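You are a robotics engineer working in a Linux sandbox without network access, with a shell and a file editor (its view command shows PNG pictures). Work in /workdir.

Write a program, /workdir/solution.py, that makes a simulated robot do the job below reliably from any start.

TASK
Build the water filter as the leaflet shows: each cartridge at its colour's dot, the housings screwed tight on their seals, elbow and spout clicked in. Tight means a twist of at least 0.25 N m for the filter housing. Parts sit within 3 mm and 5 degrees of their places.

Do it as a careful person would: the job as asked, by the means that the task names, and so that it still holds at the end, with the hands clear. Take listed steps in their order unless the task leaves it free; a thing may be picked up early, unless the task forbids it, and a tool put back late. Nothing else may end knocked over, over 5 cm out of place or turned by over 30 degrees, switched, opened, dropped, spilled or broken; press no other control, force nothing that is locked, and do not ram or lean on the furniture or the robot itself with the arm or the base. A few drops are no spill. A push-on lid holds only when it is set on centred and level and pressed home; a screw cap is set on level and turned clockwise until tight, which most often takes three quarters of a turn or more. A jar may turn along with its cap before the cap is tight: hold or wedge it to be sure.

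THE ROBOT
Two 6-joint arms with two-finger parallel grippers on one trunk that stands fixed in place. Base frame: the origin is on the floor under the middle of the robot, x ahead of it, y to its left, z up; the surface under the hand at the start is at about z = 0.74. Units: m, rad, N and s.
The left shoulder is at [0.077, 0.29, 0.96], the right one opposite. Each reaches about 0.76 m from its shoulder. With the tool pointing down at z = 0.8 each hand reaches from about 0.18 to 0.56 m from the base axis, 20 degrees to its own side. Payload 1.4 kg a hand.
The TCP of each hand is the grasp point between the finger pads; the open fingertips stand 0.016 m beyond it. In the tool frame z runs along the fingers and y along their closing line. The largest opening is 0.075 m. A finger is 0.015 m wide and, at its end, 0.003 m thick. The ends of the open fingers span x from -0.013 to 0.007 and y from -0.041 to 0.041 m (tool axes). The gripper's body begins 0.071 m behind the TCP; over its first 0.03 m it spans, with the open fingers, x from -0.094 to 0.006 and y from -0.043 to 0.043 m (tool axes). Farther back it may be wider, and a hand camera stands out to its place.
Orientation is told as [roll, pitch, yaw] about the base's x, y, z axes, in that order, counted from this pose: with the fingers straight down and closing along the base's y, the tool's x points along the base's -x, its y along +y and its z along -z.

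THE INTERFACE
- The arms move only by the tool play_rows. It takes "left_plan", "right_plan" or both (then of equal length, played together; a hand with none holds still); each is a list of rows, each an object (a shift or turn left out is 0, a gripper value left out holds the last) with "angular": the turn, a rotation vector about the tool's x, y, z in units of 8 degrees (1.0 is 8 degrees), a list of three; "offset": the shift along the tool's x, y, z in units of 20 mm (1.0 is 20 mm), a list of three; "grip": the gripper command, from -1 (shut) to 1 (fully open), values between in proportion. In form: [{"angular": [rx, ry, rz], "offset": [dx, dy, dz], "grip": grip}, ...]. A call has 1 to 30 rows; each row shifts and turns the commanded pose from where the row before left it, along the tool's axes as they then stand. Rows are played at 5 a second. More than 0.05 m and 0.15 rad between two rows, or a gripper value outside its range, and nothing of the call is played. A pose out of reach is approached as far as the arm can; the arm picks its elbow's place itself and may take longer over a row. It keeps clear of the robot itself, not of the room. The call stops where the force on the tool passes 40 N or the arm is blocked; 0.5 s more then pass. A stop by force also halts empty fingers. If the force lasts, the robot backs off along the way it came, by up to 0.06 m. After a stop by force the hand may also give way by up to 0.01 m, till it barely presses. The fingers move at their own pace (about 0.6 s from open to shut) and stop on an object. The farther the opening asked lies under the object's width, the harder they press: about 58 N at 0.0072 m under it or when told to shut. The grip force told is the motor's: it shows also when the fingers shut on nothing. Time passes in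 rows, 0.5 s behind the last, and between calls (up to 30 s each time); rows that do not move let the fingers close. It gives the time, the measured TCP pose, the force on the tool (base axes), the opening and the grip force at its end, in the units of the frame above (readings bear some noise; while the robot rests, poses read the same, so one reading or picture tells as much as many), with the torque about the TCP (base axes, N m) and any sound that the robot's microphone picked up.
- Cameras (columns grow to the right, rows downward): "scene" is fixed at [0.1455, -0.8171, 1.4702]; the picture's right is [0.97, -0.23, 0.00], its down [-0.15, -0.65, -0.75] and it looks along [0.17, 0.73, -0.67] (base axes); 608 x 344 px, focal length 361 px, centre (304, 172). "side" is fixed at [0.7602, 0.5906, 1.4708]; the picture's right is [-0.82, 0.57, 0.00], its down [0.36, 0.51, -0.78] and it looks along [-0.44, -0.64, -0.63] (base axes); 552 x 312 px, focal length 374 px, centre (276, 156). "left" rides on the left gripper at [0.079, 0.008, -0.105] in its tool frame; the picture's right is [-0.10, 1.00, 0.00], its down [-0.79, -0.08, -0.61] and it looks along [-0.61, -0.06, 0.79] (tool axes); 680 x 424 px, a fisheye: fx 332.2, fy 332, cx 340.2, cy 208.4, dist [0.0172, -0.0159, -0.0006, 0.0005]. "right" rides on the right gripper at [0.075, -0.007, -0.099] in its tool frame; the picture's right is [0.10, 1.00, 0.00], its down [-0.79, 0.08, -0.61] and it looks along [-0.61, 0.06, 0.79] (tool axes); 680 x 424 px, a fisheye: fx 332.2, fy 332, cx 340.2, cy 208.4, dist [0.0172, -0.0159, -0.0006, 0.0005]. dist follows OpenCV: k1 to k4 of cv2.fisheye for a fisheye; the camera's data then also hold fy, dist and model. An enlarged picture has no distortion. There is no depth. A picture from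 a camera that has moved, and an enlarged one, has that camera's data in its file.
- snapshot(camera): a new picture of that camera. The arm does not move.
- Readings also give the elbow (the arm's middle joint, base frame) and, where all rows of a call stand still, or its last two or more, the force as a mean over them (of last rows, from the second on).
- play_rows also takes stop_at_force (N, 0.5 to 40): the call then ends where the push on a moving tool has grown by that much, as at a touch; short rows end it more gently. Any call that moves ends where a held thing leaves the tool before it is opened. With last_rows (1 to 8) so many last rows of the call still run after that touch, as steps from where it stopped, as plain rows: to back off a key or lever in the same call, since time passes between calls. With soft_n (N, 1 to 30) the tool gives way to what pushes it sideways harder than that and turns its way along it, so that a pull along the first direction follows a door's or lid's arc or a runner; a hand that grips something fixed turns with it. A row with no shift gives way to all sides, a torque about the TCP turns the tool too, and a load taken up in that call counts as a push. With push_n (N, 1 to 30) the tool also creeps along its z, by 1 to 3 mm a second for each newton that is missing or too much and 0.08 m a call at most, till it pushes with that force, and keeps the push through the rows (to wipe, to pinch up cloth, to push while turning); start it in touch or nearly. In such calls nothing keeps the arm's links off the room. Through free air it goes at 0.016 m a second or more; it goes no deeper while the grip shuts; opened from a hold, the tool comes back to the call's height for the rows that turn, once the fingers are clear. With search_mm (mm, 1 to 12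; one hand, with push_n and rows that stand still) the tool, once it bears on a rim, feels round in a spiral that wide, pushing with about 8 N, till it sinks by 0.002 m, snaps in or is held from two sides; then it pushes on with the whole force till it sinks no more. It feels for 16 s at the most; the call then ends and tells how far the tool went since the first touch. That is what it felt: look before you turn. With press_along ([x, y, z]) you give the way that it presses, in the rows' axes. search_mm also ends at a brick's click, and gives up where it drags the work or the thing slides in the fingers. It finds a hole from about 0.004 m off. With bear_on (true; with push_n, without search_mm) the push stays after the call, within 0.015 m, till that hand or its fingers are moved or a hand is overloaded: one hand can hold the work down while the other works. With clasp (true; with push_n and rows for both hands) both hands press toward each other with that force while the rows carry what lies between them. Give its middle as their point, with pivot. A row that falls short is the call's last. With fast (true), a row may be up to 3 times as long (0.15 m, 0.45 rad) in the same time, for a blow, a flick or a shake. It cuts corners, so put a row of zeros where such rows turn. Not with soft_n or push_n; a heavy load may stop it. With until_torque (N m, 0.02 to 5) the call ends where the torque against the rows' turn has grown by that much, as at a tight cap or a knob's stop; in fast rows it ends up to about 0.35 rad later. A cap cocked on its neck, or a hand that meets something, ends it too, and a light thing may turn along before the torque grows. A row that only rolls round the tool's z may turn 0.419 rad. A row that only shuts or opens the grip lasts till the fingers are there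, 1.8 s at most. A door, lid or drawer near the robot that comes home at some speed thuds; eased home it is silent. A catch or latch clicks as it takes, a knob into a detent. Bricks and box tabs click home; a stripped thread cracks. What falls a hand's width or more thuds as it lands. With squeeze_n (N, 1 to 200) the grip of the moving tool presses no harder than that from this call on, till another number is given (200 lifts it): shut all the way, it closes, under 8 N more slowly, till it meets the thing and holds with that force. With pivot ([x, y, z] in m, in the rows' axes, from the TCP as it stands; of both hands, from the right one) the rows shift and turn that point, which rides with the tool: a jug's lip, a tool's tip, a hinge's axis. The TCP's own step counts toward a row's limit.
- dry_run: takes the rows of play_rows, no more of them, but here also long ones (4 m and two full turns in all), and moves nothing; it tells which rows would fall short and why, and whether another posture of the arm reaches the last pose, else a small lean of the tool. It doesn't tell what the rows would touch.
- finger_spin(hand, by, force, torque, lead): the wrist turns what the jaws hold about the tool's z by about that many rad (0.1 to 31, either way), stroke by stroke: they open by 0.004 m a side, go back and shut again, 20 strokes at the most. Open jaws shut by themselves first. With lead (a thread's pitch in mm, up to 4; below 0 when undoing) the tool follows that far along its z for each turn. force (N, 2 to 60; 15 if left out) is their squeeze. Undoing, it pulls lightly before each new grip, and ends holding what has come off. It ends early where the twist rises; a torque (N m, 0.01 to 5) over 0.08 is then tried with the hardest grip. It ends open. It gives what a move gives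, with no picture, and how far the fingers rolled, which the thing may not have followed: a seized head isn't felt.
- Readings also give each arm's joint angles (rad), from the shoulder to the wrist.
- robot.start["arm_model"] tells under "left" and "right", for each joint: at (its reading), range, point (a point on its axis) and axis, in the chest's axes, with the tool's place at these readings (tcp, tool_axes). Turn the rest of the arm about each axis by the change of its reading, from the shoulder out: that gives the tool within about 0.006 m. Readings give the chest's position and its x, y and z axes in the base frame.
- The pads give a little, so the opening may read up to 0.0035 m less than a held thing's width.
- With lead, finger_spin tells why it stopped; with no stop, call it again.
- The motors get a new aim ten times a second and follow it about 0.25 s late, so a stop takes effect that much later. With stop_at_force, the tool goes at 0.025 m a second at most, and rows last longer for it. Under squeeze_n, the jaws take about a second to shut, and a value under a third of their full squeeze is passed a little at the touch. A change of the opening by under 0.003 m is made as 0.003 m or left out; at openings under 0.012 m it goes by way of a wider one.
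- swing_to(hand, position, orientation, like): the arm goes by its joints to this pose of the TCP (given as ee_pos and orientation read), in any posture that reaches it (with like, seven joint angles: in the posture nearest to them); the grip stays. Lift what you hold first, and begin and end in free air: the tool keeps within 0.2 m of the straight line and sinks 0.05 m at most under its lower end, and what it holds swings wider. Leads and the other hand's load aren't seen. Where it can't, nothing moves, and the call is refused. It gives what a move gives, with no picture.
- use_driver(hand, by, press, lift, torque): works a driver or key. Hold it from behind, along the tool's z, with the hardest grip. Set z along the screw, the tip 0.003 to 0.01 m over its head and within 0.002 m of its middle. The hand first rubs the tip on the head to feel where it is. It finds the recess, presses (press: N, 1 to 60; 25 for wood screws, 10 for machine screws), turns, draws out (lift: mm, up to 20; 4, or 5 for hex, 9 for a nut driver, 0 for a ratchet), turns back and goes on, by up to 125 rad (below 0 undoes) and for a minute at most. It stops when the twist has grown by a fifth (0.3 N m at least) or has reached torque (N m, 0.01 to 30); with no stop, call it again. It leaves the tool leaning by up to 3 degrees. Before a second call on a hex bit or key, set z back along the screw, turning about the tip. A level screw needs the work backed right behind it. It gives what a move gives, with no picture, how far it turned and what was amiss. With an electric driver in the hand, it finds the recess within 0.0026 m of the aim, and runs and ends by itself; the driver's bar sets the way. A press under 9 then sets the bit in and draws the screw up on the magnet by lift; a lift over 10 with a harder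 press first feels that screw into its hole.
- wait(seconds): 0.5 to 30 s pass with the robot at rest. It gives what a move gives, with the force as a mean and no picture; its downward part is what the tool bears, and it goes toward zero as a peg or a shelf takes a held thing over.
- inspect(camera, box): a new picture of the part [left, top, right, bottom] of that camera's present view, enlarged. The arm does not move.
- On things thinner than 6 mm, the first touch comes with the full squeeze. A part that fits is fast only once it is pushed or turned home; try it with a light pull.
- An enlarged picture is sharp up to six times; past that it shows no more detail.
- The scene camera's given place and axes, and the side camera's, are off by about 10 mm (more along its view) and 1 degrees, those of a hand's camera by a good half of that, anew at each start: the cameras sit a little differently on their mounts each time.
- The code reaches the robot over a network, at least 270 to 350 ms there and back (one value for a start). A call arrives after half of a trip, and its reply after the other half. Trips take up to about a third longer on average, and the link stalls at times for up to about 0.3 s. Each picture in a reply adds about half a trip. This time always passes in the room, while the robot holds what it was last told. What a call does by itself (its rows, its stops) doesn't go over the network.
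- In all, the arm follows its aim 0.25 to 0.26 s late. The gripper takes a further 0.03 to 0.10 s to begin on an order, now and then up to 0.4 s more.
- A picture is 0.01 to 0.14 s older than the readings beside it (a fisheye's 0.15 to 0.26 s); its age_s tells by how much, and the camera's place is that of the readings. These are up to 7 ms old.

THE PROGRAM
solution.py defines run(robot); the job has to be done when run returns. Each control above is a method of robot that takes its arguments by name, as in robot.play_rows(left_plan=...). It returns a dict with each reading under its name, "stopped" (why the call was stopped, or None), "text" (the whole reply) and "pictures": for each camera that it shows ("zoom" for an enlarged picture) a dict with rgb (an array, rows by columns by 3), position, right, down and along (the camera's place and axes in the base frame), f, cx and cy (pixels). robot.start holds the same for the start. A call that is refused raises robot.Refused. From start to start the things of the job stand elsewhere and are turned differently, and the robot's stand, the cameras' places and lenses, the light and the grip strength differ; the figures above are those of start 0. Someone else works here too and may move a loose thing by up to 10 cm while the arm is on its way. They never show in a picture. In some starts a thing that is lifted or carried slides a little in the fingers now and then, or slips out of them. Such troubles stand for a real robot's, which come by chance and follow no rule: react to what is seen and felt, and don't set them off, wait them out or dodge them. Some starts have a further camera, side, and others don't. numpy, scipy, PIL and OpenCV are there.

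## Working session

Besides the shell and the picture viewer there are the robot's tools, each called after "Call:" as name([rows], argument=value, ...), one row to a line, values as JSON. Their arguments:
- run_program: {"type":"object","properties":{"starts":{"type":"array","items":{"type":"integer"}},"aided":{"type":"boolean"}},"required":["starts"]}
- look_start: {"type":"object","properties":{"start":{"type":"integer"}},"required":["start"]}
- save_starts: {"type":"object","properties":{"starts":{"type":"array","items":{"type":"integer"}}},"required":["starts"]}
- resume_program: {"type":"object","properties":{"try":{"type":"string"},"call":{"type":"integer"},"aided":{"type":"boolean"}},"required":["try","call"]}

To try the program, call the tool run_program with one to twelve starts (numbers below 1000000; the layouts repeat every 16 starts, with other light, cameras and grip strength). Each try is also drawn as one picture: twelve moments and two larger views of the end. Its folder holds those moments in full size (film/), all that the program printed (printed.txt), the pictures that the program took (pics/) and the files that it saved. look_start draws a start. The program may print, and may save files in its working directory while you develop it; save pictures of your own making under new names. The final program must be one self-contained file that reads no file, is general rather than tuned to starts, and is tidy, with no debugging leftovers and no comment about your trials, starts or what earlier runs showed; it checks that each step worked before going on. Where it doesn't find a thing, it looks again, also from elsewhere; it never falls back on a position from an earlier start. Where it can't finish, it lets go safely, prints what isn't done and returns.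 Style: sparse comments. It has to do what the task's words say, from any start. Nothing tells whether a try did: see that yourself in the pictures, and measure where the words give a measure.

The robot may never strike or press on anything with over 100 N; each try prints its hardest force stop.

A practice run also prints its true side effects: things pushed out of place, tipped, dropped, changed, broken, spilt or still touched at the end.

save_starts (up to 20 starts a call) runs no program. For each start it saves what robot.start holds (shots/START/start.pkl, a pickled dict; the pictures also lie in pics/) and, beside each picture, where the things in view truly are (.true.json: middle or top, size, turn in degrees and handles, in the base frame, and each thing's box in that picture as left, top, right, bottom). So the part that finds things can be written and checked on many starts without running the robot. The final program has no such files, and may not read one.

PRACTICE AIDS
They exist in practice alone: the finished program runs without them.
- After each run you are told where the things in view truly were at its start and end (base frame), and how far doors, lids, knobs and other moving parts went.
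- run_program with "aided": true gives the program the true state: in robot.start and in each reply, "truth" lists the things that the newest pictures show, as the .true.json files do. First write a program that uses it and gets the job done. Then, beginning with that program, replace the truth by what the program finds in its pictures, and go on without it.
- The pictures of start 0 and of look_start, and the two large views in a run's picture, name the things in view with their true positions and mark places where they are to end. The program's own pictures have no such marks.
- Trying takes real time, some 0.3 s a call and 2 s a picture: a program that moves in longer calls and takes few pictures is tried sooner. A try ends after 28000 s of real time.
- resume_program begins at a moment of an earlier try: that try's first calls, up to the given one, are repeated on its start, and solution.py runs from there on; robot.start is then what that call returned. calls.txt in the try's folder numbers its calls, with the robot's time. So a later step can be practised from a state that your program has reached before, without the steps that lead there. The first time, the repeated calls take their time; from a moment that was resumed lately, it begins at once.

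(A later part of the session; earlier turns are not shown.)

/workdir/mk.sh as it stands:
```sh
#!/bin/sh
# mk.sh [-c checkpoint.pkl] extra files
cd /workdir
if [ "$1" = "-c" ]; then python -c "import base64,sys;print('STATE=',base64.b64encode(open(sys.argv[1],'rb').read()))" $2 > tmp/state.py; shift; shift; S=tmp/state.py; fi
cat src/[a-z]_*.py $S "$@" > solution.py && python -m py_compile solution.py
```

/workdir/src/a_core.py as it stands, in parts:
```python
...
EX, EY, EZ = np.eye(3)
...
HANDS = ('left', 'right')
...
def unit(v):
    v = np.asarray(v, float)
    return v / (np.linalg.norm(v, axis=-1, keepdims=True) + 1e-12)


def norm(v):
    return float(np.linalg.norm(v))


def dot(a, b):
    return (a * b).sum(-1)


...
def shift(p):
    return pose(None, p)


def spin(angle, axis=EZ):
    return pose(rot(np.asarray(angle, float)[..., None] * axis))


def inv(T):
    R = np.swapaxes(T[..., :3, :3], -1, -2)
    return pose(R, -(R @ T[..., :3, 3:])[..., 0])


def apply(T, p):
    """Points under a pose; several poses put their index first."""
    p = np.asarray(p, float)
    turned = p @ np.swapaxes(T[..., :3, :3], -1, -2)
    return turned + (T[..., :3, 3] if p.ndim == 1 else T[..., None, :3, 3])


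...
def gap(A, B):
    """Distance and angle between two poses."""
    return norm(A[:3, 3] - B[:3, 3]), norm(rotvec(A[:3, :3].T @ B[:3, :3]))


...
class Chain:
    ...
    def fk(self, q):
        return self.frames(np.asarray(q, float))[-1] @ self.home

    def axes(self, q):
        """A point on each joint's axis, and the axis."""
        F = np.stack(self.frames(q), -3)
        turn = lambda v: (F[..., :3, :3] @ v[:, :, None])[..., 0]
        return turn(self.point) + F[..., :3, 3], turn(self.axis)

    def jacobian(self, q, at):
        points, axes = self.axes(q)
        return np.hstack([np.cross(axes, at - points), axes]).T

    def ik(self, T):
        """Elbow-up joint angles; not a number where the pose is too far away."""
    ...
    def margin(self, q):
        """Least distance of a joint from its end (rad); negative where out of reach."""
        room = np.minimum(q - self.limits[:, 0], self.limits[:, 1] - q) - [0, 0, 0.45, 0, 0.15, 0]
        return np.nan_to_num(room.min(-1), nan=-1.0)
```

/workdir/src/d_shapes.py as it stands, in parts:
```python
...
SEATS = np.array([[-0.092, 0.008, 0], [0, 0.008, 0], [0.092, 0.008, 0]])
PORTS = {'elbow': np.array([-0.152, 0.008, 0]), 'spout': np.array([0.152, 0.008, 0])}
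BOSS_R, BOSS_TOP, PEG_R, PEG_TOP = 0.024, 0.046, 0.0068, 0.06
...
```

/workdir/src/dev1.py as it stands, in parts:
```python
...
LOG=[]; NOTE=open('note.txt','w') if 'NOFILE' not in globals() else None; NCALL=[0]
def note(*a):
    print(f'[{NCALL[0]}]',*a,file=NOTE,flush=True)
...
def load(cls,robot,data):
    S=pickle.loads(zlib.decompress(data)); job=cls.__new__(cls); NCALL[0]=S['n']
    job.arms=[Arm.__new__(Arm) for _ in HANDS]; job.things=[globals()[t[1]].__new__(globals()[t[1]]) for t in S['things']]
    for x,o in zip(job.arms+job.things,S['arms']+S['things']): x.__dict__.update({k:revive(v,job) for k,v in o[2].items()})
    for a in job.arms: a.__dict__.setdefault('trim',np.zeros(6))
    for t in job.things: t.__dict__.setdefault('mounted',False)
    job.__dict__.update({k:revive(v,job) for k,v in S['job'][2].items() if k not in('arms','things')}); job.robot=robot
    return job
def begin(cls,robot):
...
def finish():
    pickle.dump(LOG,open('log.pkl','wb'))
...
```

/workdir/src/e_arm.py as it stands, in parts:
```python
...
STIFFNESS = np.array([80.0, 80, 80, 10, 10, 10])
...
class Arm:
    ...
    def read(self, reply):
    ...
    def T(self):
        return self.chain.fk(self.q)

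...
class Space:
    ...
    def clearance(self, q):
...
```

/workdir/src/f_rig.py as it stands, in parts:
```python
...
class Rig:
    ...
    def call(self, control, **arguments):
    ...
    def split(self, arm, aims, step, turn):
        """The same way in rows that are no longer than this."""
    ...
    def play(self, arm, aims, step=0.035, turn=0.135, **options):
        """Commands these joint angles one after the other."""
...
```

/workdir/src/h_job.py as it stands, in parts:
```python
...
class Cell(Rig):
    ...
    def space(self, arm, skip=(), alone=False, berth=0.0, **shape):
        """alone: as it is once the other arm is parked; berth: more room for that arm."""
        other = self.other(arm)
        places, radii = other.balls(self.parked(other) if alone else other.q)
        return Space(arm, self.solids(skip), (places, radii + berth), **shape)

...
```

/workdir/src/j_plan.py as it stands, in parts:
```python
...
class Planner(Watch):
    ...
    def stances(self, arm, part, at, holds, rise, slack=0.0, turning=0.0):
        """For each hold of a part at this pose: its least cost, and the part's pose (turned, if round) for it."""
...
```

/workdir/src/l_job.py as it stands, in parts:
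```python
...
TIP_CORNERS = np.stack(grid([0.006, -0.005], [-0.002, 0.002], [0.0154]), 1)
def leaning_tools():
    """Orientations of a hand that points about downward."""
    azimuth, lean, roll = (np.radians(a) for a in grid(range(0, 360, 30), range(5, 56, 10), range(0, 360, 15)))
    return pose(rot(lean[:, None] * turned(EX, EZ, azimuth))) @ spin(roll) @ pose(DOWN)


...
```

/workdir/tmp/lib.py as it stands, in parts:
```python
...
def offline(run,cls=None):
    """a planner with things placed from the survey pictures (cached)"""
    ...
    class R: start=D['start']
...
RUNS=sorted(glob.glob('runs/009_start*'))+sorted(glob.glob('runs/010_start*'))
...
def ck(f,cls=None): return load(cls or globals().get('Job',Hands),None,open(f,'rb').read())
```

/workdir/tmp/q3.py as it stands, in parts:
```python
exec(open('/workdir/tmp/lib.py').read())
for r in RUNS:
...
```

View /workdir/tmp/m.png

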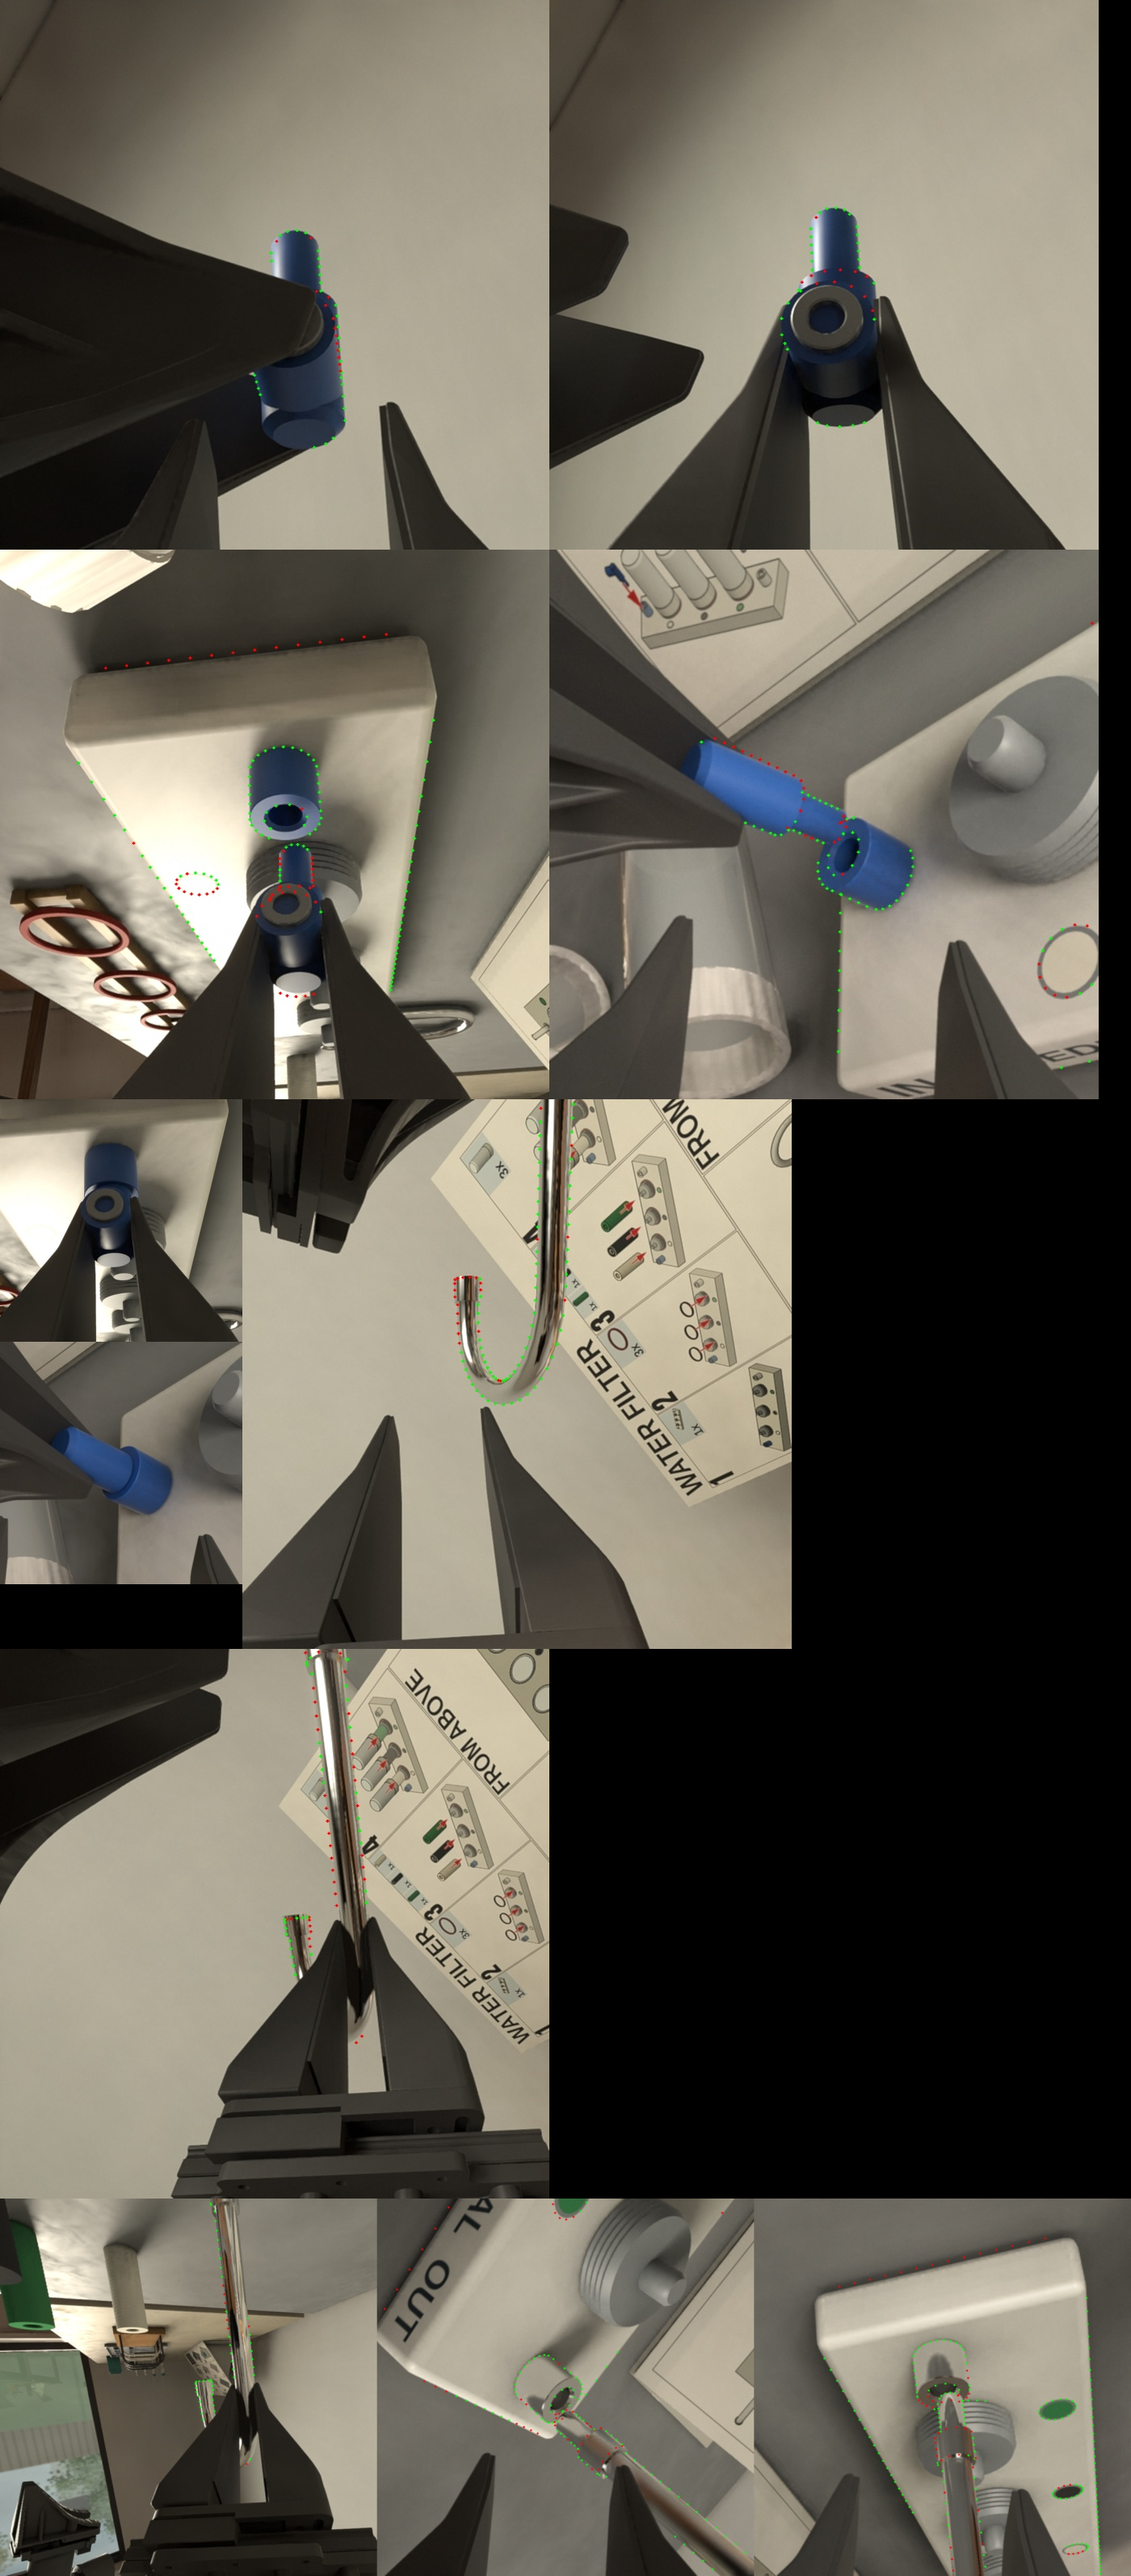

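```bash
cd /workdir; cat > tmp/q4.py <<'EOF'
exec(open('/workdir/tmp/lib.py').read())
for run,ckf,a,b in (('041_start20','ck0037',76,89),('041_start20','ck0037',136,141),('041_start16','ck0051',98,105)):
    c=ck(f'runs/{run}/{ckf}.pkl'); L=pickle.load(open(f'runs/{run}/log.pkl','rb')); t0=0
    for l in L:
        if a<=l['n']<=b and 'aim' in l:
            arm=c.arms[HANDS.index(l['arm'])]; A,R=arm.motors.fk(l['aim']),arm.motors.fk(l['reading'])
            print(l['n'],l['k'],'dt %.1f'%(l['r']['time_s']-t0),'gap',np.round(gap(A,R),3),(A[:3,3]-R[:3,3]).round(3),(l['aim']-l['reading']).round(3),l['r']['stopped'] and 'STOP')
        t0=l['r'].get('time_s',t0)
EOF
python tmp/q4.py; grep -l "blocked" runs/*/note.txt
```

```text
76 {'left_plan': 2} dt 1.2 gap [0.039 0.083] [-0.018  0.009 -0.034] [-0.004  0.057  0.039 -0.014  0.028 -0.01 ] None
77 {'left_plan': 2} dt 1.3 gap [0.048 0.107] [-0.024  0.011 -0.04 ] [-0.004  0.069  0.046 -0.012  0.038 -0.01 ] None
78 {'left_plan': 2} dt 1.2 gap [0.056 0.134] [-0.029  0.014 -0.046] [-0.003  0.083  0.049 -0.004  0.051 -0.009] None
79 {'left_plan': 2} dt 1.3 gap [0.065 0.161] [-0.035  0.017 -0.052] [-0.003  0.094  0.055  0.002  0.064 -0.009] None
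80 {'left_plan': 2} dt 1.2 gap [0.074 0.187] [-0.04   0.02  -0.058] [-0.003  0.107  0.061  0.005  0.077 -0.009] None
81 {'left_plan': 2} dt 1.3 gap [0.083 0.212] [-0.046  0.023 -0.065] [-0.004  0.121  0.069  0.006  0.09  -0.009] None
82 {'left_plan': 2} dt 1.3 gap [0.089 0.233] [-0.051  0.026 -0.069] [-0.004  0.131  0.071  0.011  0.102 -0.009] None
83 {'left_plan': 2} dt 1.2 gap [0.091 0.233] [-0.051  0.026 -0.071] [-0.004  0.136  0.073  0.005  0.102 -0.01 ] None
84 {'left_plan': 2} dt 1.3 gap [0.094 0.243] [-0.051  0.028 -0.074] [-0.004  0.146  0.068  0.004  0.115 -0.01 ] None
85 {'left_plan': 2} dt 1.2 gap [0.106 0.279] [-0.063  0.032 -0.079] [-0.004  0.154  0.087  0.011  0.127 -0.009] None
86 {'left_plan': 2} dt 1.3 gap [0.116 0.306] [-0.069  0.035 -0.087] [-0.004  0.172  0.094  0.01   0.14  -0.011] None
136 {'left_plan': 2} dt 1.2 gap [0.013 0.013] [ 0.     0.002 -0.013] [-0.005  0.02   0.013 -0.02  -0.006 -0.005] None
137 {'left_plan': 2} dt 1.2 gap [0.039 0.092] [-0.009  0.011 -0.037] [-0.004  0.037  0.025  0.031  0.004 -0.006] None
138 {'left_plan': 2} dt 1.2 gap [0.066 0.173] [-0.017  0.022 -0.059] [-0.004  0.054  0.035  0.084  0.02  -0.007] None
139 {'left_plan': 2} dt 1.3 gap [0.091 0.252] [-0.028  0.032 -0.081] [-0.004  0.07   0.048  0.133  0.027 -0.007] None
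140 {'left_plan': 2} dt 1.2 gap [0.116 0.331] [-0.04   0.043 -0.1  ] [-0.004  0.087  0.059  0.185  0.032 -0.009] None
141 {'left_plan': 2} dt 1.7 gap [0.146 0.436] [-0.054  0.057 -0.124] [-0.005  0.108  0.063  0.263  0.044 -0.005] STOP
98 {'left_plan': 2} dt 1.2 gap [0.031 0.072] [-0.016  0.002 -0.026] [ 0.003  0.034  0.023  0.013  0.017 -0.002] None
99 {'left_plan': 2} dt 1.2 gap [0.05 0.13] [-0.03   0.002 -0.04 ] [ 0.004  0.051  0.028  0.05   0.019 -0.009] None
100 {'left_plan': 2} dt 1.3 gap [0.069 0.187] [-0.043  0.004 -0.053] [ 0.005  0.066  0.038  0.08   0.031 -0.016] None
101 {'left_plan': 2} dt 1.2 gap [0.088 0.247] [-0.058  0.007 -0.065] [ 0.004  0.08   0.048  0.114  0.044 -0.024] None
102 {'left_plan': 2} dt 1.2 gap [0.101 0.292] [-0.069  0.009 -0.073] [ 0.005  0.092  0.051  0.142  0.056 -0.03 ] None
103 {'left_plan': 2} dt 1.3 gap [0.121 0.357] [-0.086  0.011 -0.085] [ 0.004  0.11   0.062  0.176  0.066 -0.041] None
104 {'left_plan': 2} dt 1.2 gap [0.12  0.362] [-0.085  0.011 -0.084] [ 0.005  0.112  0.05   0.189  0.067 -0.049] None
105 {'left_plan': 2} dt 1.7 gap [0.146 0.444] [-0.105  0.015 -0.1  ] [ 0.006  0.132  0.064  0.233  0.091 -0.061] STOP
runs/041_start16/note.txt
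runs/041_start20/note.txt
```

```bash
cd /workdir; cat > exp7.py <<'EOF'
def run(robot):
    c=begin(Job,robot); arm=c.left
    arm.read(robot.start)
    end=inv(arm.grasp)[:3,3]
    def push(F,M=(0,0,0),**k):
        q=arm.reading; at=apply(arm.motors.fk(q),end)
        tq=arm.motors.jacobian(q,at).T@np.r_[F,M]
        aim=q+tq/STIFFNESS; A,R=arm.motors.fk(aim),arm.motors.fk(q); ok=True
        try: r=c.play(arm,[aim],**k)
        except Trouble as e: ok=False
        note(np.array(F),np.array(M),k,'gap',np.round(gap(A,R),3),(aim-q).round(3),'tip',(apply(arm.T,end)*1e3).round(1),arm.force,ok)
        return ok
    try:
        for f in (5,9,10,10.5,11,11.5,12,12.5,13):
            if not push([0,0,-f]): break
        push([0,0,0])
        for f in (5,10,12,14,16,18):
            if not push([0,0,-f],fast=True): break
        push([0,0,0])
        way=unit(apply(arm.T,end)-arm.chain.axes(arm.q)[0][3]); h=unit(way*[1,1,0]); note(way)
        for f in (5,10,12,14,16,18,20):
            if not push(f*(0.3*h-EZ)): break
        push([0,0,0])
        push([0,0,-8])
        R=arm.chain.fk(arm.aim)[:3,:3]
        r=c.call('play_rows',left_plan=[{}]*20,push_n=20,press_along=(R.T@-EZ).tolist()); note(r['text'][-400:],arm.force,(apply(arm.T,end)*1e3).round(1))
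    except Exception: note(traceback.format_exc()); print('EXC')
    finish()
EOF
sh mk.sh -c runs/041_start20/ck0141.pkl src/dev1.py exp7.py
```

```text
(no output)
```

Call:
resume_program(try="runs/041_start20", call=141, aided=true)

```text
start 20: the program ran to its end; ended at 310 s after 13 calls; force stops 1, the hardest at 40 N; side effects: filter spout is still touched; picture: runs/042_start20/film.png
truly, at the start (base frame, m): water filter base middle [0.491, 0.054, 0.77], turned -89.0 degrees; red seal middle [0.36, 0.074, 0.751], turned -90.0 degrees; white filter cartridge middle [0.456, -0.34, 0.789], turned 118.0 degrees; red seal middle [0.36, -0.016, 0.751], turned -90.0 degrees; black filter cartridge middle [0.372, -0.185, 0.789], turned -150.0 degrees; red seal middle [0.36, -0.106, 0.751], turned -90.0 degrees; green filter cartridge middle [0.357, -0.326, 0.789], turned 12.0 degrees; filter housing middle [0.356, 0.335, 0.769], turned 27.0 degrees; filter housing middle [0.505, 0.492, 0.769], turned 94.0 degrees; filter housing middle [0.508, 0.314, 0.769], turned 20.0 degrees; swan-neck spout middle [0.558, -0.195, 0.747], turned -94.0 degrees; blue inlet elbow middle [0.569, -0.308, 0.748], turned -119.0 degrees; wooden rest middle [0.36, -0.016, 0.744], turned -90.0 degrees; leaflet middle [0.718, 0.142, 0.873], turned -91.0 degrees
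truly, at the end (base frame, m): water filter base middle [0.475, 0.047, 0.77], turned -82.0 degrees; red seal middle [0.36, 0.074, 0.751], turned -90.0 degrees; white filter cartridge middle [0.456, -0.34, 0.789], turned 118.0 degrees; red seal middle [0.36, -0.016, 0.751], turned -90.0 degrees; black filter cartridge middle [0.372, -0.185, 0.789], turned -150.0 degrees; red seal middle [0.36, -0.106, 0.751], turned -90.0 degrees; green filter cartridge middle [0.357, -0.326, 0.789], turned 12.0 degrees; filter housing middle [0.356, 0.335, 0.769], turned 27.0 degrees; filter housing middle [0.505, 0.492, 0.769], turned 94.0 degrees; filter housing middle [0.508, 0.314, 0.769], turned 20.0 degrees; swan-neck spout middle [0.516, -0.148, 0.863], turned -79.0 degrees; blue inlet elbow middle [0.462, 0.207, 0.794], turned -81.0 degrees; wooden rest middle [0.36, -0.016, 0.744], turned -90.0 degrees; leaflet middle [0.718, 0.142, 0.873], turned -91.0 degrees
```

```bash
cd /workdir; cat runs/042_start20/note.txt | cut -c1-260
```

```text
[142] [ 0  0 -5] [0 0 0] {} gap [0.057 0.172] [0.    0.037 0.027 0.105 0.005 0.008] tip [ 492.3 -100.7  769.6] [-0.8 -0.2  5.5] True
[143] STOPPED stopped in row 2 (left hand): the arm was blocked; the commanded pose is now the measured one
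[143] [ 0  0 -9] [0 0 0] {} gap [0.101 0.304] [0.    0.066 0.049 0.185 0.01  0.014] tip [ 496.3 -104.1  774.4] [ 0.5 -0.1  1. ] False
[144] [0 0 0] [0 0 0] {} gap [0. 0.] [0. 0. 0. 0. 0. 0.] tip [ 496.1 -104.2  774.4] [ 0.2 -0.5  0.4] True
[145] [ 0  0 -5] [0 0 0] {'fast': True} gap [0.058 0.173] [0.    0.037 0.027 0.106 0.005 0.008] tip [ 491.1 -102.1  769.8] [0.4 0.5 4.2] True
[146] STOPPED stopped in row 2 (left hand): the arm was blocked; the commanded pose is now the measured one
[146] [  0   0 -10] [0 0 0] {'fast': True} gap [0.112 0.338] [0.    0.074 0.054 0.206 0.011 0.015] tip [ 495.1 -104.9  774.4] [-0.4  0.6  0.5] False
[147] [0 0 0] [0 0 0] {} gap [0. 0.] [0. 0. 0. 0. 0. 0.] tip [ 494.9 -104.9  774.3] [ 0.  -0.1  0.6] True
[147] [ 0.3501 -0.4472 -0.8231]
[148] [ 0.9247 -1.1811 -5.    ] [0 0 0] {} gap [0.043 0.121] [0.002 0.034 0.02  0.065 0.001 0.005] tip [ 491.9 -103.7  770.5] [ 2.1 -0.1  4.3] True
[149] [  1.8493  -2.3622 -10.    ] [0 0 0] {} gap [0.085 0.236] [0.004 0.067 0.04  0.126 0.003 0.009] tip [ 490.1 -104.2  768.7] [ 2.1 -0.9  9.4] True
[150] [  2.2192  -2.8346 -12.    ] [0 0 0] {} gap [0.1   0.282] [0.005 0.081 0.048 0.151 0.004 0.01 ] tip [ 488.6 -103.1  766. ] [-3.7  4.7 11.3] True
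[151] STOPPED stopped in row 1 (left hand): the arm was blocked; the commanded pose is now the measured one
[151] [  2.5891  -3.3071 -14.    ] [0 0 0] {} gap [0.116 0.325] [0.005 0.094 0.055 0.173 0.005 0.011] tip [ 496.3 -106.9  773.4] [-0.3  0.2  0.6] False
[152] [0 0 0] [0 0 0] {} gap [0. 0.] [0. 0. 0. 0. 0. 0.] tip [ 496.1 -107.   773.3] [ 0.4  0.5 -0.4] True
[153] [ 0  0 -8] [0 0 0] {} gap [0.093 0.279] [0.    0.06  0.044 0.172 0.009 0.013] tip [ 490.7 -105.3  768.2] [ 2.4 -1.   9.2] True
[154] t: [-0.02, -0.01, 0.0]
right_gripper_width: 0.0279
right_grasp_force: 0.1
right_joint angles: [-0.01, 0.646, 0.0, 1.201, 1.246, 1.014, -1.3]
right_elbow: [0.2389, -0.3019, 1.1709]
left joints allow a turn about the tool's z of: [1.745, -2.269]
chest position: [-0.0005, 0.0002, 0.9599]
chest axes: [[1.0, 0.0, 0.0005], [0.0, 1.0, -0.0002], [-0.0005, 0.0002, 1.0]]
stops so far: 5, the hardest at 40 N [-8.2  7.4 16.9] [ 501.6 -128.9  762.8]
```

```bash
cd /workdir; python - <<'EOF'
s=open('exp7.py').read()
i=s.index('    try:\n        for f in'); 
s=s[:i]+'''    try:
        push([0,0,-3])
        for f in (6,9,12,15,18,21,24):
            if not push([0,0,-f],soft_n=30): break
        note(LOG[-1]['r']['text'][-300:])
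        push([0,0,0])
    except Exception: note(traceback.format_exc()); print('EXC')
    finish()
'''
open('exp7.py','w').write(s)
EOF
sh mk.sh -c runs/041_start20/ck0141.pkl src/dev1.py exp7.py
```

```text
(no output)
```

Call:
resume_program(try="runs/041_start20", call=141, aided=true)

```text
start 20: the program ran to its end; ended at 294 s after 4 calls; force stops 0; side effects: filter spout is still touched; picture: runs/043_start20/film.png
truly, at the start (base frame, m): water filter base middle [0.491, 0.054, 0.77], turned -89.0 degrees; red seal middle [0.36, 0.074, 0.751], turned -90.0 degrees; white filter cartridge middle [0.456, -0.34, 0.789], turned 118.0 degrees; red seal middle [0.36, -0.016, 0.751], turned -90.0 degrees; black filter cartridge middle [0.372, -0.185, 0.789], turned -150.0 degrees; red seal middle [0.36, -0.106, 0.751], turned -90.0 degrees; green filter cartridge middle [0.357, -0.326, 0.789], turned 12.0 degrees; filter housing middle [0.356, 0.335, 0.769], turned 27.0 degrees; filter housing middle [0.505, 0.492, 0.769], turned 94.0 degrees; filter housing middle [0.508, 0.314, 0.769], turned 20.0 degrees; swan-neck spout middle [0.558, -0.195, 0.747], turned -94.0 degrees; blue inlet elbow middle [0.569, -0.308, 0.748], turned -119.0 degrees; wooden rest middle [0.36, -0.016, 0.744], turned -90.0 degrees; leaflet middle [0.718, 0.142, 0.873], turned -91.0 degrees
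truly, at the end (base frame, m): water filter base middle [0.494, 0.055, 0.77], turned -90.0 degrees; red seal middle [0.36, 0.074, 0.751], turned -90.0 degrees; white filter cartridge middle [0.456, -0.34, 0.789], turned 118.0 degrees; red seal middle [0.36, -0.016, 0.751], turned -90.0 degrees; black filter cartridge middle [0.372, -0.185, 0.789], turned -150.0 degrees; red seal middle [0.36, -0.106, 0.751], turned -90.0 degrees; green filter cartridge middle [0.357, -0.326, 0.789], turned 12.0 degrees; filter housing middle [0.356, 0.335, 0.769], turned 27.0 degrees; filter housing middle [0.505, 0.492, 0.769], turned 94.0 degrees; filter housing middle [0.508, 0.314, 0.769], turned 20.0 degrees; swan-neck spout middle [0.506, -0.141, 0.868], turned -88.0 degrees; blue inlet elbow middle [0.501, 0.215, 0.794], turned -89.0 degrees; wooden rest middle [0.36, -0.016, 0.744], turned -90.0 degrees; leaflet middle [0.718, 0.142, 0.873], turned -91.0 degrees
```

```bash
cd /workdir; cat runs/043_start20/note.txt | cut -c1-260
```

```text
[142] [ 0  0 -3] [0 0 0] {} gap [0.035 0.103] [0.    0.022 0.016 0.063 0.003 0.005] tip [ 494.2 -100.9  771.2] [ 2.6 -3.2  3.9] True
[143] [ 0  0 -6] [0 0 0] {'soft_n': 30} gap [0.068 0.204] [0.    0.044 0.033 0.125 0.006 0.01 ] tip [492.7 -99.8 769.2] [ 2.3 -1.6  7.9] True
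[144] STOPPED stopped in row 2 (left hand): the arm was blocked; the commanded pose is now the measured one
[144] [ 0  0 -9] [0 0 0] {'soft_n': 30} gap [0.101 0.304] [0.    0.066 0.049 0.185 0.01  0.014] tip [ 496.4 -103.1  774. ] [-0.6  0.1  0.1] False
[144] ]
left joints allow a turn about the tool's z of: [1.745, -2.269]
chest position: [-0.0001, -0.0, 0.9599]
chest axes: [[1.0, 0.0, 0.0], [0.0, 1.0, 0.0], [0.0, 0.0, 1.0]]
stops so far: 3, the hardest at 40 N
stopped in row 2 (left hand): the arm was blocked; the commanded pose is now the measured one
[145] [0 0 0] [0 0 0] {} gap [0. 0.] [0. 0. 0. 0. 0. 0.] tip [ 496.2 -103.1  773.9] [ 0.  -0.6  0.5] True
```

```bash
cd /workdir; python - <<'EOF'
s=open('exp7.py').read()
i=s.index('    try:\n        push([0,0,-3])'); 
s=s[:i]+'''    try:
        push([0,0,-3]); push([0,0,-6])
        R=lambda:arm.chain.fk(arm.aim)[:3,:3]
        for f in (9,12,15,18):
            ok=push([0,0,-f],push_n=f-2,press_along=(R().T@-EZ).tolist())
            t=LOG[-1]['r']['text']; note(t[t.index('chest axes'):].split('\\n',1)[-1],LOG[-1]['r']['time_s'],[a for a in LOG[-1]['r'] if 'right' not in a])
            if not ok: break
        c.call('wait',seconds=0.5); note(arm.force)
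    except Exception: note(traceback.format_exc()); print('EXC')
    finish()
'''
open('exp7.py','w').write(s)
EOF
sh mk.sh -c runs/041_start20/ck0141.pkl src/dev1.py exp7.py
```

```text
(no output)
```

Call:
resume_program(try="runs/041_start20", call=141, aided=true)

```text
start 20: the program ran to its end; ended at 296 s after 5 calls; force stops 0; side effects: filter spout is still touched; picture: runs/044_start20/film.png
truly, at the start (base frame, m): water filter base middle [0.491, 0.054, 0.77], turned -89.0 degrees; red seal middle [0.36, 0.074, 0.751], turned -90.0 degrees; white filter cartridge middle [0.456, -0.34, 0.789], turned 118.0 degrees; red seal middle [0.36, -0.016, 0.751], turned -90.0 degrees; black filter cartridge middle [0.372, -0.185, 0.789], turned -150.0 degrees; red seal middle [0.36, -0.106, 0.751], turned -90.0 degrees; green filter cartridge middle [0.357, -0.326, 0.789], turned 12.0 degrees; filter housing middle [0.356, 0.335, 0.769], turned 27.0 degrees; filter housing middle [0.505, 0.492, 0.769], turned 94.0 degrees; filter housing middle [0.508, 0.314, 0.769], turned 20.0 degrees; swan-neck spout middle [0.558, -0.195, 0.747], turned -94.0 degrees; blue inlet elbow middle [0.569, -0.308, 0.748], turned -119.0 degrees; wooden rest middle [0.36, -0.016, 0.744], turned -90.0 degrees; leaflet middle [0.718, 0.142, 0.873], turned -91.0 degrees
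truly, at the end (base frame, m): water filter base middle [0.494, 0.055, 0.77], turned -90.0 degrees; red seal middle [0.36, 0.074, 0.751], turned -90.0 degrees; white filter cartridge middle [0.456, -0.34, 0.789], turned 118.0 degrees; red seal middle [0.36, -0.016, 0.751], turned -90.0 degrees; black filter cartridge middle [0.372, -0.185, 0.789], turned -150.0 degrees; red seal middle [0.36, -0.106, 0.751], turned -90.0 degrees; green filter cartridge middle [0.357, -0.326, 0.789], turned 12.0 degrees; filter housing middle [0.356, 0.335, 0.769], turned 27.0 degrees; filter housing middle [0.505, 0.492, 0.769], turned 94.0 degrees; filter housing middle [0.508, 0.314, 0.769], turned 20.0 degrees; swan-neck spout middle [0.505, -0.14, 0.867], turned -88.0 degrees; blue inlet elbow middle [0.501, 0.215, 0.794], turned -89.0 degrees; wooden rest middle [0.36, -0.016, 0.744], turned -90.0 degrees; leaflet middle [0.718, 0.142, 0.873], turned -91.0 degrees
```

```bash
cd /workdir; cat runs/044_start20/note.txt | cut -c1-400
```

```text
[142] [ 0  0 -3] [0 0 0] {} gap [0.035 0.103] [0.    0.022 0.016 0.063 0.003 0.005] tip [ 494.2 -100.8  771.1] [ 2.5 -3.1  4.1] True
[143] [ 0  0 -6] [0 0 0] {} gap [0.068 0.204] [0.    0.044 0.033 0.124 0.006 0.01 ] tip [492.6 -99.7 769.4] [ 3.6 -2.4  7.7] True
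[144] [ 0  0 -9] [0 0 0] {'push_n': 7, 'press_along': [0.7889053452607102, -0.03976730095368783, 0.6132266448825746]} gap [0.101 0.304] [0.    0.066 0.049 0.185 0.01  0.014] tip [488.2 -98.9 765.6] [-0.9  0.7 10.8] True
[144] stops so far: 2, the hardest at 40 N 292.7 ['stopped', 'text', 'time_s', 'left_ee_pos', 'left_orientation', 'left_force', 'left_moment', 'left_gripper_width', 'left_grasp_force', 'left_joint angles', 'left_elbow', "left joints allow a turn about the tool's z of", 'chest position', 'chest axes', 'stops so far', 'truth']
[145] STOPPED stopped in row 2 (left hand): the arm was blocked; the commanded pose is now the measured one
[145] [  0   0 -12] [0 0 0] {'push_n': 10, 'press_along': [0.725115701899154, -0.00011329762907800385, 0.6886270442140248]} gap [0.131 0.4  ] [0.    0.088 0.064 0.243 0.014 0.017] tip [ 494.5 -102.6  772.5] [-0.6  0.2  1.1] False
[145] stops so far: 3, the hardest at 40 N
stopped in row 2 (left hand): the arm was blocked; the commanded pose is now the measured one 294.4 ['stopped', 'text', 'time_s', 'left_ee_pos', 'left_orientation', 'left_force', 'left_moment', 'left_gripper_width', 'left_grasp_force', 'left_joint angles', 'left_elbow', "left joints allow a turn about the tool's z of", 'chest position', 'chest axes', 'stops so far', 'stopped in row 2 (left hand)',
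[146] [-0.2  0.9 -0.3]
```

```bash
cd /workdir; cat > tmp/q5.py <<'EOF'
exec(open('/workdir/tmp/lib.py').read())
def give(arm,q,at,tilt=0):
    pts,ax=arm.chain.axes(q); tcp=arm.chain.fk(q)[:,:3,3]
    out=unit((at-pts[:,3])*[1,1,0]+0.3*(at-pts[:,0])*[1,1,0])
    F=-EZ+tilt*out
    dq=dot(np.cross(ax,(at-pts)),F[...,None,:])/STIFFNESS
    return np.linalg.norm((np.cross(ax,tcp[:,None]-pts)*dq[...,None]).sum(1),axis=1),np.linalg.norm((ax*dq[...,None]).sum(1),axis=1)
for r in RUNS:
    c=offline(r); B=c.base.T; line=r[-2:]+' B %.2f %.2f %4d'%(*c.base.T[:2,3],np.degrees(np.arctan2(c.base.T[1,0],c.base.T[0,0])))
    for k in range(3):
        c.seals[k].T=B@shift(SEATS[k]+EZ*.03); c.cartridges[k].T=B@shift(SEATS[k]+EZ*BOSS_TOP); c.housings[k].T=B@shift(SEATS[k]+EZ*.034)
    for w,p,S in (('e',c.elbow,B@shift(PORTS['elbow']+EZ*.03)@spin(np.pi)),('d',c.spout,B@shift(PORTS['spout']+EZ*.03))):
        best=[]
        for a in c.arms:
            e=c.stances(a,p,S,p.holds,p.rise)[0]; ok=np.isfinite(e)
            if ok.any():
                q=a.chain.ik(S@p.holds.poses[ok]); g,an=give(a,q,S[:3,3]); k=g.argmin(); best.append((g[k],an[k],a.name[0],p.holds.poses[ok][k,2,3],give(a,q,S[:3,3],.35)[0].min()))
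        g,an,n,z,g2=min(best); line+=' | %s %s F %4.1f (ang %4.1f) z%3d tilted %4.1f'%(w,n,0.1/g,0.3/an,z*1e3,0.1/g2)
        p.T=S
        if w=='e':
            turns=leaning_tools(); corners=TIP_CORNERS[apply(turns,TIP_CORNERS)[...,2].argmin(1)]; at=apply(S,EZ*.048)
            tools=shift(at)@turns@shift(-corners); best=[]
            for a in c.arms:
                q=a.chain.ik(tools); ok=(a.chain.margin(q)>.06)&(c.space(a,[p],alone=True,width=0.).clearance(q)>.002)
                if ok.any(): best.append(give(a,q[ok],at)[0].min())
            line+=' press %4.1f'%(0.1/min(best+[9]))
    print(line,flush=True)
EOF
python tmp/q5.py
```

```text
16 B 0.55 0.07  -94 | e l F 22.1 (ang 23.1) z 37 tilted 25.8 press 23.1 | d r F 17.9 (ang 18.2) z132 tilted 28.1
17 B 0.46 0.02  129 | e r F 16.6 (ang 18.5) z 39 tilted 23.2 press 22.0 | d l F 49.9 (ang 107.9) z103 tilted 74.9
18 B 0.49 -0.02  -90 | e l F 26.4 (ang 33.0) z 49 tilted 38.6 press 30.3 | d r F 29.6 (ang 34.5) z133 tilted 34.6
19 B 0.47 0.01   59 | e r F 32.5 (ang 32.9) z 46 tilted 72.1 press 43.6 | d l F 16.9 (ang 12.7) z129 tilted 27.4
20 B 0.48 0.05  -88 | e l F 29.4 (ang 35.2) z 49 tilted 43.4 press 34.2 | d r F 27.4 (ang 33.3) z110 tilted 34.1
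21 B 0.57 -0.04 -105 | e l F 16.1 (ang 18.4) z 37 tilted 18.4 press 14.2 | d r F 24.4 (ang 26.4) z133 tilted 32.6
22 B 0.51 0.07  -82 | e l F 28.7 (ang 34.6) z 49 tilted 43.2 press 33.4 | d r F 16.7 (ang 17.2) z138 tilted 23.0
23 B 0.42 -0.04  -88 | e l F 27.5 (ang 28.2) z 48 tilted 53.6 press 37.5 | d r F 38.9 (ang 59.4) z140 tilted 43.7
24 B 0.53 0.05  -73 | e l F 26.4 (ang 19.7) z 39 tilted 44.3 press 32.6 | d r F 15.2 (ang 15.4) z131 tilted 21.6
25 B 0.45 0.17   75 | e l F 30.9 (ang 43.0) z 48 tilted 37.3 press 34.2 | d l F 33.4 (ang 40.4) z140 tilted 41.3
26 B 0.59 0.03  103 | e r F 16.5 (ang 18.7) z 37 tilted 18.8 press 14.9 | d l F 21.2 (ang 21.5) z138 tilted 30.8
27 B 0.55 0.10   92 | e r F 19.1 (ang 19.1) z 37 tilted 27.3 press 18.5 | d l F 22.4 (ang 22.7) z140 tilted 33.0
28 B 0.56 -0.09  121 | e r F 14.6 (ang 15.5) z 37 tilted 20.3 press 16.1 | d l F 27.0 (ang 32.9) z110 tilted 37.0
29 B 0.48 -0.01 -107 | e l F 24.6 (ang 32.2) z 49 tilted 31.9 press 26.3 | d r F 38.7 (ang 80.4) z133 tilted 49.3
30 B 0.47 -0.02  117 | e r F 25.2 (ang 34.3) z 48 tilted 31.8 press 27.4 | d l F 42.4 (ang 106.2) z133 tilted 60.4
31 B 0.39 -0.09  -85 | e l F 28.5 (ang 32.2) z 38 tilted 57.8 press 38.9 | d r F 43.5 (ang 56.2) z133 tilted 53.8
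```

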